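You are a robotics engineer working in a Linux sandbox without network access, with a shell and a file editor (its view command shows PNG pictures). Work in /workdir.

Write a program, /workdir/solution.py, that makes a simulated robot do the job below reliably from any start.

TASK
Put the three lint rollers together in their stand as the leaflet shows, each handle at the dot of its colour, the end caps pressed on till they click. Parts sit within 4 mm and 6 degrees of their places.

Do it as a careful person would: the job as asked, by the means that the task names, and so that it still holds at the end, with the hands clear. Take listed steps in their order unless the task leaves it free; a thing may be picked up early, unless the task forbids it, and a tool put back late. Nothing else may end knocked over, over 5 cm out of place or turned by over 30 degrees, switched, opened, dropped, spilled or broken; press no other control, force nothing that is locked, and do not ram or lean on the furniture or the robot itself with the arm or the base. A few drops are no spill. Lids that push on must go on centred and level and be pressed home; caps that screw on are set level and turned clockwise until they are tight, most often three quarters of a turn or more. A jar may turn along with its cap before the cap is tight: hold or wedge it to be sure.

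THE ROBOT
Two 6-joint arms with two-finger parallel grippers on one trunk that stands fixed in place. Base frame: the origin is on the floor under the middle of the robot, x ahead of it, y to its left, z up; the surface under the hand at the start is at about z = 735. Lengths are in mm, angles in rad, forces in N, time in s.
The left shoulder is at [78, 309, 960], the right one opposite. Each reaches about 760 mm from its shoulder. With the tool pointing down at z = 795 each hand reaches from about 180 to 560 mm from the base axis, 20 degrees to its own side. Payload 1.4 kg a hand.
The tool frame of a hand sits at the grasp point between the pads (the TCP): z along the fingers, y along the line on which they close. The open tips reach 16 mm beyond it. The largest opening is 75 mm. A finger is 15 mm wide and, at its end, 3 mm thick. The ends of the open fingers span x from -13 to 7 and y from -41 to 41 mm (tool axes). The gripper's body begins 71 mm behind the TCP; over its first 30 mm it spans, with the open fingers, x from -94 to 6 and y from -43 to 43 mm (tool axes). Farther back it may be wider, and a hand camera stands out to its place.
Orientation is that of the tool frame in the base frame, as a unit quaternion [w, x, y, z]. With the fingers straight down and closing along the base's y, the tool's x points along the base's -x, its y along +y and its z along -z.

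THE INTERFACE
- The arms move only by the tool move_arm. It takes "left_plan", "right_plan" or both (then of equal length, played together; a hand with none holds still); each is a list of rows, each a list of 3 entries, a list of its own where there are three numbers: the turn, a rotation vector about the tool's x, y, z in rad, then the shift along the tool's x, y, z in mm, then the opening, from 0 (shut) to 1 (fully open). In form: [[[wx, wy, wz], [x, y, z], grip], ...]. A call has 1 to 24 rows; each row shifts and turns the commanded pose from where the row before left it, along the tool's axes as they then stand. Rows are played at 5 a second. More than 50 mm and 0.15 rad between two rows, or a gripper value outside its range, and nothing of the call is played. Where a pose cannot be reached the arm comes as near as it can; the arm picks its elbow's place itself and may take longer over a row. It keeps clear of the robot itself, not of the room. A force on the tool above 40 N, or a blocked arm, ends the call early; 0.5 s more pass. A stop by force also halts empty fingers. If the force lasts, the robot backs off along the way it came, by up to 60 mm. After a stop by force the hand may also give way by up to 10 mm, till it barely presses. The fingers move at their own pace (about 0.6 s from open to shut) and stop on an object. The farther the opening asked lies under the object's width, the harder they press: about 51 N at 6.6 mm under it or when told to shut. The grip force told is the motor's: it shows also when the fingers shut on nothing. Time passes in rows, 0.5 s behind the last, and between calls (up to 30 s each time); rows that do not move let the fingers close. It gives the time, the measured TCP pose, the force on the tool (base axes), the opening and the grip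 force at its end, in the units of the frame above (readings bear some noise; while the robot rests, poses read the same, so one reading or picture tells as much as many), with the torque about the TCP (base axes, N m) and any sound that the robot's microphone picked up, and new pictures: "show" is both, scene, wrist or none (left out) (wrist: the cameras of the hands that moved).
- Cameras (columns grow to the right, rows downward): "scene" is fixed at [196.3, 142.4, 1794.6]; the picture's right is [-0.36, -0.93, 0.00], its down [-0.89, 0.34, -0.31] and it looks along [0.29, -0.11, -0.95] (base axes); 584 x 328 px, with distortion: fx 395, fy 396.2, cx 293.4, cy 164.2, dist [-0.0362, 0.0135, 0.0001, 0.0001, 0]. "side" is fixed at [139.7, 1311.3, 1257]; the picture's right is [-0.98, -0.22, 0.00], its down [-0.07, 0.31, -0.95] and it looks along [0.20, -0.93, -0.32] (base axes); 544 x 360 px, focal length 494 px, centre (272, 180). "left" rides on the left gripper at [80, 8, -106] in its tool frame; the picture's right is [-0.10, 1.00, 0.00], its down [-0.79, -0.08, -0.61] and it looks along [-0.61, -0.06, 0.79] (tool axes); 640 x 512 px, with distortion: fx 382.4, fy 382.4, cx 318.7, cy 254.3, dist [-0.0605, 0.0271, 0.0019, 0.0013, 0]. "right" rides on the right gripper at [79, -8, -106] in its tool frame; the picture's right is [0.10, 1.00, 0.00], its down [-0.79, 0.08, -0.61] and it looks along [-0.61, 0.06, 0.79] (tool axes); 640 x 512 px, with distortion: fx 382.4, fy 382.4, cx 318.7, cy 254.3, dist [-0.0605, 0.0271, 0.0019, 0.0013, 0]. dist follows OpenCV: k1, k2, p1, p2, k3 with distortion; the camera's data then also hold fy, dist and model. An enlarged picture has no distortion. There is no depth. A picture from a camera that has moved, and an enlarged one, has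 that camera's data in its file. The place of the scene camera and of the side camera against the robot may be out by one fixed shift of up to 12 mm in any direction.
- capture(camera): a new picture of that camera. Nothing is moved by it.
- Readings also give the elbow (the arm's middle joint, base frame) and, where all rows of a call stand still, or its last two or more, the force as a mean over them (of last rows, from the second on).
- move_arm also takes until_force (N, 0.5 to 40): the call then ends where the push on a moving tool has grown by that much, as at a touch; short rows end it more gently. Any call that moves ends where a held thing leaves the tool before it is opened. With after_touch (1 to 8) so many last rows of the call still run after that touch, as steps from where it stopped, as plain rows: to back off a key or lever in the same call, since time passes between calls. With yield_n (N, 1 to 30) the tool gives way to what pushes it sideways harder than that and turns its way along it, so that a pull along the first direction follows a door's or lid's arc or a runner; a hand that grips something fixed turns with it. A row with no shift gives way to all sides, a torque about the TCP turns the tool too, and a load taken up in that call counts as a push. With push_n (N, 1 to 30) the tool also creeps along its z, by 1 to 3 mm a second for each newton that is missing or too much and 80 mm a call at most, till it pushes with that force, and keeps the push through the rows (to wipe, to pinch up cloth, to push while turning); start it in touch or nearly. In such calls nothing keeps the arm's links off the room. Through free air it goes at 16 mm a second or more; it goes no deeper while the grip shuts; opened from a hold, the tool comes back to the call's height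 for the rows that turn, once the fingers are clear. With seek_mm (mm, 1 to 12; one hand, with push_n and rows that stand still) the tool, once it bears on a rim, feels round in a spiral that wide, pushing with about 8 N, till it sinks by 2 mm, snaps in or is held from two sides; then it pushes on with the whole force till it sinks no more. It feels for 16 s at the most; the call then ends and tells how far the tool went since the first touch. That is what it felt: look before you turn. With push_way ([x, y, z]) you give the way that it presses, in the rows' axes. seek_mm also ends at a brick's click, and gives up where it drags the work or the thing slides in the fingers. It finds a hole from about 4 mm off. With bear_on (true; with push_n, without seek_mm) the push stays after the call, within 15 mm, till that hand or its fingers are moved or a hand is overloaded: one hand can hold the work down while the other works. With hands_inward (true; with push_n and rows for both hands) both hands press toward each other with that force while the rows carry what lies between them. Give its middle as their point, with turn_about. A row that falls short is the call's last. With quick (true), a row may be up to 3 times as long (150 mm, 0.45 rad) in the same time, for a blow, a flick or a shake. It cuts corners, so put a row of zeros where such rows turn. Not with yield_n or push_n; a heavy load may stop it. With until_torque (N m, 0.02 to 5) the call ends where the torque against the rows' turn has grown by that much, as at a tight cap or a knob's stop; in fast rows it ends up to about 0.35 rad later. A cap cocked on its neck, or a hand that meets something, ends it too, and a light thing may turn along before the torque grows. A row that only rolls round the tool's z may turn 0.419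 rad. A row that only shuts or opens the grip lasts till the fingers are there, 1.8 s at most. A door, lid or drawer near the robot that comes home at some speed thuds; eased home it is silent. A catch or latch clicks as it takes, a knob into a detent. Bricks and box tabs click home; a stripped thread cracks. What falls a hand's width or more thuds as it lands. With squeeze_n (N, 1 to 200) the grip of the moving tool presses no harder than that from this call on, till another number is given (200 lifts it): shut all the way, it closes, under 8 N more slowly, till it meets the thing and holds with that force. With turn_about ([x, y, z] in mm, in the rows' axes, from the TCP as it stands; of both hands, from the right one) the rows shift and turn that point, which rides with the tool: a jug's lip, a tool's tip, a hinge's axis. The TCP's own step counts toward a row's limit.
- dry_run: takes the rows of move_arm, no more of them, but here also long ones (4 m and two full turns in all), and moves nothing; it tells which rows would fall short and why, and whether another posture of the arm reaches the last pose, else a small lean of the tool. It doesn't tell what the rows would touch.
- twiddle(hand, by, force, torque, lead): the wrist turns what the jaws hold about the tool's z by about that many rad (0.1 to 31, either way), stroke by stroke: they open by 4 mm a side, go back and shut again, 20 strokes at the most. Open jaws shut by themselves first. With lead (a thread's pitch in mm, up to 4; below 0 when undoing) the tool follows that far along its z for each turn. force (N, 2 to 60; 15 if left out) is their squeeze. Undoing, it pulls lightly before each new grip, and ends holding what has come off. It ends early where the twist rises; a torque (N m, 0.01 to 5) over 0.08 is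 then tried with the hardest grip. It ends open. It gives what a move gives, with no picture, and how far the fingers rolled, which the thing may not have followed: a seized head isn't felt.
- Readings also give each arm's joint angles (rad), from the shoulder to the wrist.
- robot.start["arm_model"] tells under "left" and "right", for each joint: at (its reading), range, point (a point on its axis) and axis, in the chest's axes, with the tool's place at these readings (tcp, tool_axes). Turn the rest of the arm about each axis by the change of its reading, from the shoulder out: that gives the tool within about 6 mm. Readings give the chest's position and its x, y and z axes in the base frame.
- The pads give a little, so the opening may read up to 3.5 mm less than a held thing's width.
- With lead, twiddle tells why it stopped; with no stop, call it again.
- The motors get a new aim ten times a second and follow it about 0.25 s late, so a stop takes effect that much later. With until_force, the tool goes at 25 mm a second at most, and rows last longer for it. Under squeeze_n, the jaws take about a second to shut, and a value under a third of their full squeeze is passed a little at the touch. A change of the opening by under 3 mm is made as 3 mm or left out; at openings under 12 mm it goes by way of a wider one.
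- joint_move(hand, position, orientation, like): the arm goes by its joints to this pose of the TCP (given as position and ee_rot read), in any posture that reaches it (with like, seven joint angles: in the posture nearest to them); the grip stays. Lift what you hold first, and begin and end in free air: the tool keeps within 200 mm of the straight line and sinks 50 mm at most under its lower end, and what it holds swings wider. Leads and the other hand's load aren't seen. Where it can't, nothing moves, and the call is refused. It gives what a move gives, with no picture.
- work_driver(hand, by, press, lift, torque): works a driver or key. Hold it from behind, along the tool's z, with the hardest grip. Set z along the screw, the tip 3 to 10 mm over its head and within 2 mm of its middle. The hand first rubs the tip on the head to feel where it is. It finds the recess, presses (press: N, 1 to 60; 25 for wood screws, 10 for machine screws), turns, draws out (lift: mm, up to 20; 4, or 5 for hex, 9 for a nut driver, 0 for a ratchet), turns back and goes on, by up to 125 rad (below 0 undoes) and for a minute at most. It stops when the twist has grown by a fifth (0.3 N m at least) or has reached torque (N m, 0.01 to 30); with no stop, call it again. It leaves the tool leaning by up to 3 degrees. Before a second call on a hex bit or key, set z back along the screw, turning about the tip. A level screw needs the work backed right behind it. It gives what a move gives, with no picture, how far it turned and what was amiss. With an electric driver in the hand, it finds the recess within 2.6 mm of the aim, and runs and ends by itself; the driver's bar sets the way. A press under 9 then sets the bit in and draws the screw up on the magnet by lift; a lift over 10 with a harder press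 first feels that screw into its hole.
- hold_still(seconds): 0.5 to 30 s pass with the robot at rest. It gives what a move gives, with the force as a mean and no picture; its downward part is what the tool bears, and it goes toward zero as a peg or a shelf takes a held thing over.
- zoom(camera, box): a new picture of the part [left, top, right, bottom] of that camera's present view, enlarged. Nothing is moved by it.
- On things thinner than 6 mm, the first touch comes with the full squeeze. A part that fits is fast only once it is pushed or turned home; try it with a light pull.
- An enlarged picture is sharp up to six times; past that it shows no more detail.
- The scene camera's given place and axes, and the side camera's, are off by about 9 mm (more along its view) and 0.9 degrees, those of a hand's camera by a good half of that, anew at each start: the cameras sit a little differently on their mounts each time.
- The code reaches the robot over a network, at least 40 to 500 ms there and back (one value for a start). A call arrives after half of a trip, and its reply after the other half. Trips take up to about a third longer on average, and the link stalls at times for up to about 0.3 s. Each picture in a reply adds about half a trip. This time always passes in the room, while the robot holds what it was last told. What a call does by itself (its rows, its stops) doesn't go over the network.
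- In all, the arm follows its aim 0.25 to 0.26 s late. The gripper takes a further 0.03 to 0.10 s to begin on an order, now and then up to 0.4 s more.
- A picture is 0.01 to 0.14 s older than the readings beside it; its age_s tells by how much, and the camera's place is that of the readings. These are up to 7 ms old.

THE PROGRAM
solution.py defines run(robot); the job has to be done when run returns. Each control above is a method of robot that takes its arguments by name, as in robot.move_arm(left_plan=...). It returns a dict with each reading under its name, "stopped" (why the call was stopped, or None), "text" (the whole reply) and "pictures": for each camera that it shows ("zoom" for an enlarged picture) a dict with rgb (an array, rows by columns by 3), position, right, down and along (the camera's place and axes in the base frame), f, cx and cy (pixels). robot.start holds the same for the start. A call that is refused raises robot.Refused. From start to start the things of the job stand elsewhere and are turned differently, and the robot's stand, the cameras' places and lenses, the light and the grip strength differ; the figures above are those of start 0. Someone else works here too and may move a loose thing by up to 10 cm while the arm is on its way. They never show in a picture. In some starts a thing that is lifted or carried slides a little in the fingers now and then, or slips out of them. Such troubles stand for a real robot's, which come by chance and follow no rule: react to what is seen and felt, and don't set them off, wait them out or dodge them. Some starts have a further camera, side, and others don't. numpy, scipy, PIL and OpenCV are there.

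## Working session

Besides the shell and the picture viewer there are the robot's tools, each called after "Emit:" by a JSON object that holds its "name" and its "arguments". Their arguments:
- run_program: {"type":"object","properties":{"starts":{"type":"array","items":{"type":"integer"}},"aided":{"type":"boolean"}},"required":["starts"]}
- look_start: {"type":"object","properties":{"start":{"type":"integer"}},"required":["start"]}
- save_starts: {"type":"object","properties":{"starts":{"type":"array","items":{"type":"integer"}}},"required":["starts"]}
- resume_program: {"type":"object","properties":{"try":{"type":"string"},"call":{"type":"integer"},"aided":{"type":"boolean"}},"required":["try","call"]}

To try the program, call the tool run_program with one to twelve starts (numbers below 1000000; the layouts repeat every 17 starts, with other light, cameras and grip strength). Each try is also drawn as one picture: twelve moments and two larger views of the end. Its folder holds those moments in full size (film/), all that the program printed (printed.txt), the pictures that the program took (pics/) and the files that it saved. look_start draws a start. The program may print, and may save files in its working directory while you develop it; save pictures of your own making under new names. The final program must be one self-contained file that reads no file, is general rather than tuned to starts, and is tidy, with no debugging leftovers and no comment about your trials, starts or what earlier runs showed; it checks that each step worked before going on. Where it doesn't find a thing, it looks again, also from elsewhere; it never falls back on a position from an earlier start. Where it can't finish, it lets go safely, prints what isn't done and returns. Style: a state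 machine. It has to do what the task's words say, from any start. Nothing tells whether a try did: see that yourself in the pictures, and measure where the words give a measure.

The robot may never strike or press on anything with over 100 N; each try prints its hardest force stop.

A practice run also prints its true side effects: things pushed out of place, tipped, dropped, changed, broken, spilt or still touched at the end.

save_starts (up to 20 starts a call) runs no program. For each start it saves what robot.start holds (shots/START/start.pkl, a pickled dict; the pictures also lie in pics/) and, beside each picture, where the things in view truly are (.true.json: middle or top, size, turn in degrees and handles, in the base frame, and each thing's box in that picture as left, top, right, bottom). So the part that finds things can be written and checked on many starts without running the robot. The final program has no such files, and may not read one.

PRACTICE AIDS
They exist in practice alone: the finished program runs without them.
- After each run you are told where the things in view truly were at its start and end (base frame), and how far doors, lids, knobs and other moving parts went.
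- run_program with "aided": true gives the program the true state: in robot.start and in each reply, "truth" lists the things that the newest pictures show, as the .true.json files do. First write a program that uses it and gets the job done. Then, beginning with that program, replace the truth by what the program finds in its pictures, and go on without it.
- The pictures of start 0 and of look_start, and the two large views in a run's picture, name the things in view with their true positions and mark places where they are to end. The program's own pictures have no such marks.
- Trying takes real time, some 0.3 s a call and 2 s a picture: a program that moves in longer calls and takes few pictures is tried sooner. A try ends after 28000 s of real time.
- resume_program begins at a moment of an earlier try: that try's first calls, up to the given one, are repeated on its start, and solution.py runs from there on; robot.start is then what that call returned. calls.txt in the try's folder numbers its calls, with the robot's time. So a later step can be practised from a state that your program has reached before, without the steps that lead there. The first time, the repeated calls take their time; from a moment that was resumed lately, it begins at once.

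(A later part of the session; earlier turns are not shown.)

View /workdir/runs/060_start2004/film.png

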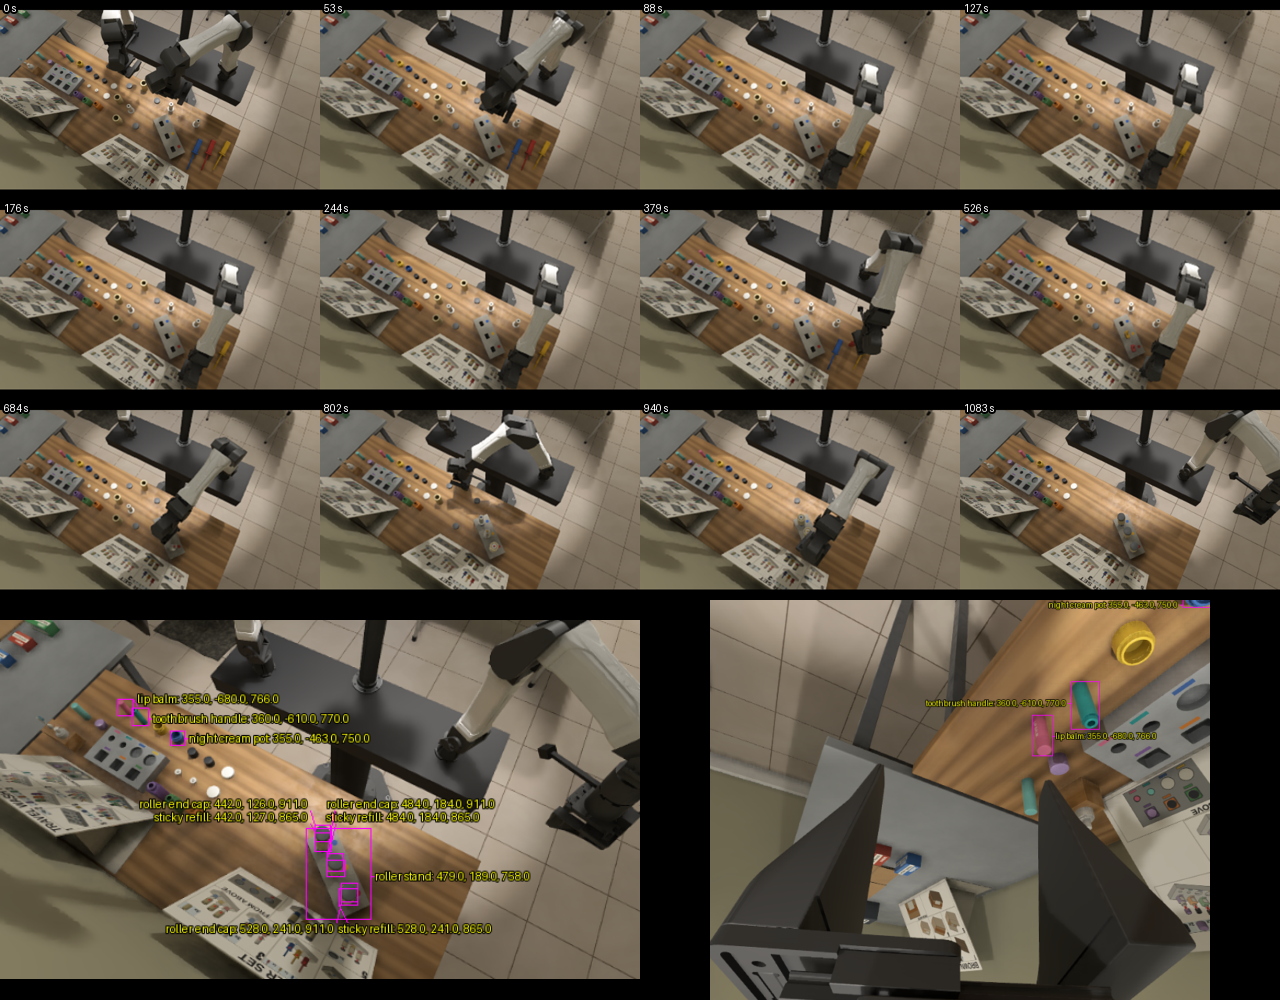

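View /workdir/runs/060_start2007/film.png

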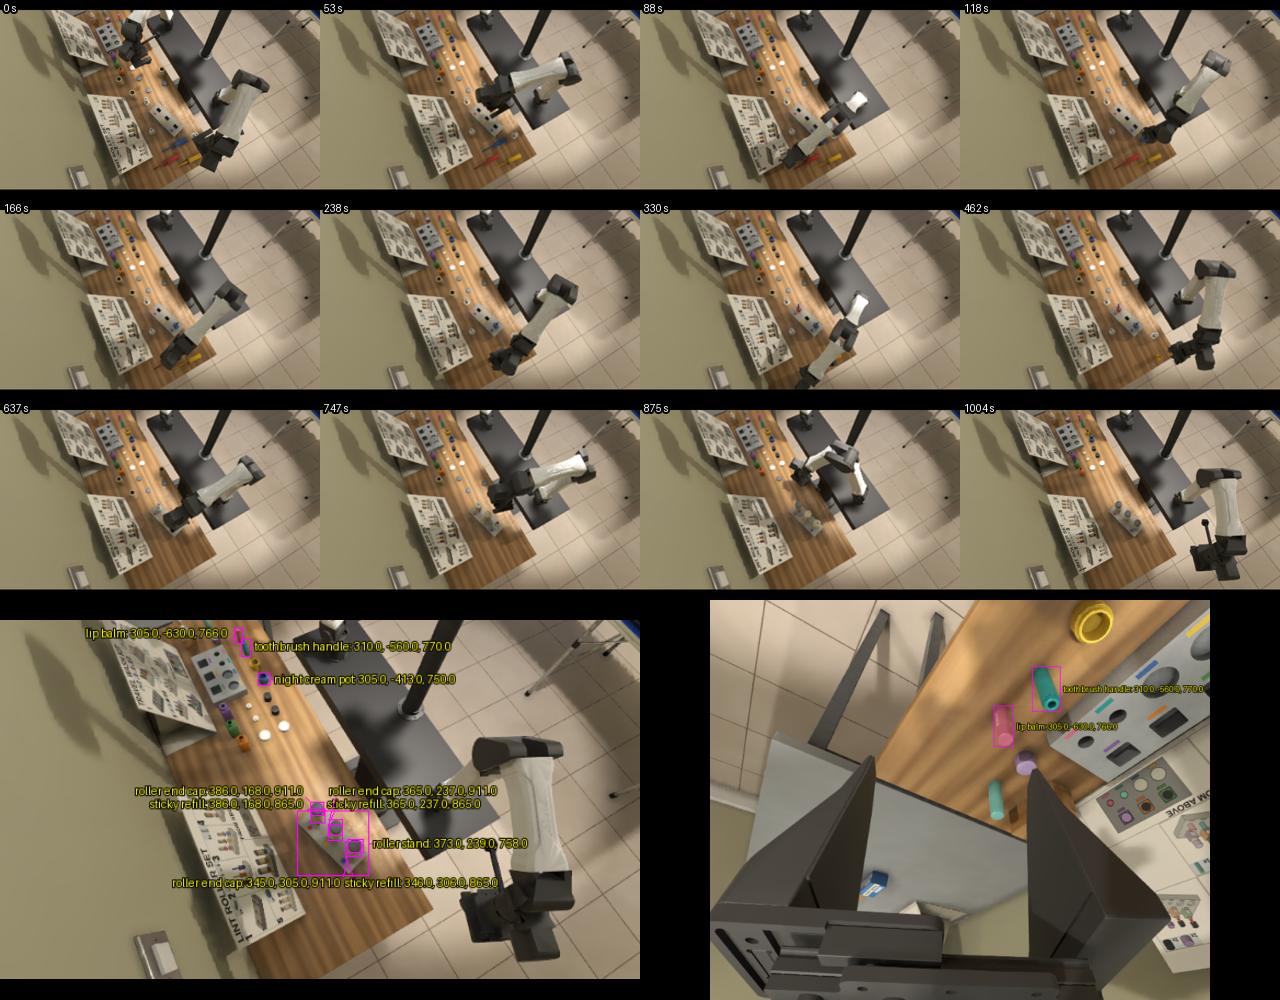

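View /workdir/runs/061_start2014/film.png

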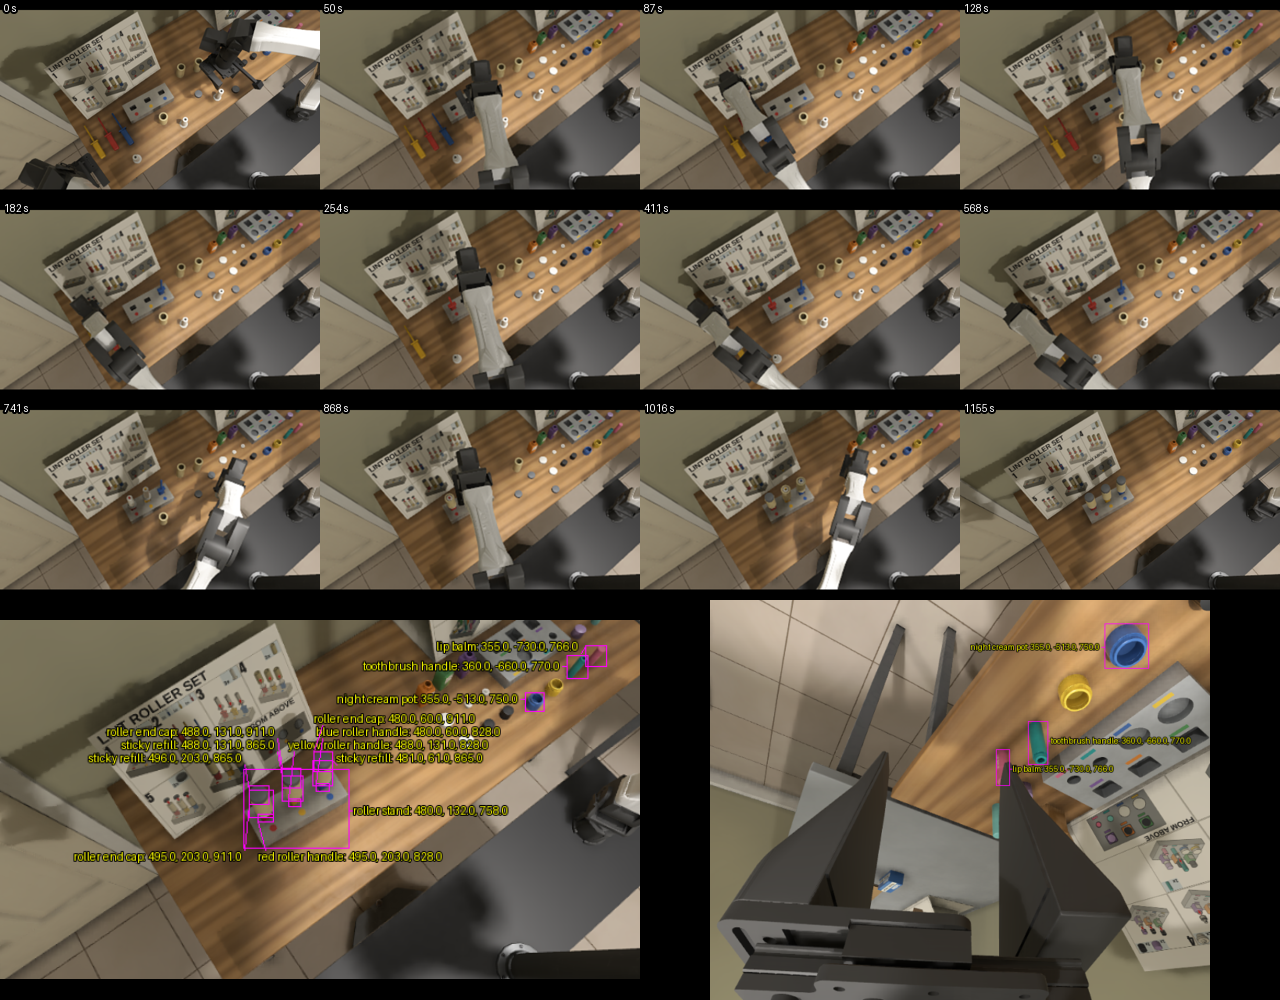

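```bash
cd /workdir; for d in runs/060_start* runs/061_start*; do cmp -s $d/solution.py solution.py && s=same || s=DIFF; echo $d $s $(grep Trouble $d/printed.txt | tr '\n' ';'); done; cp solution.py tmp/solution_061.py
```

```text
runs/060_start2001 same
runs/060_start2002 same
runs/060_start2003 same
runs/060_start2004 same Trouble: no light hold on the rod;
runs/060_start2005 same
runs/060_start2006 same
runs/060_start2007 same Trouble: a cap is not where it was;
runs/060_start2008 same Trouble: a handle did not turn between the fingers;
runs/060_start2009 same
runs/060_start2010 same
runs/060_start2011 same
runs/060_start2012 same
runs/061_start2013 same Trouble: a refill is not where it was;
runs/061_start2014 same Trouble: the handle has slipped out of the fingers;
runs/061_start2015 same
runs/061_start2016 same
runs/061_start2017 same
```

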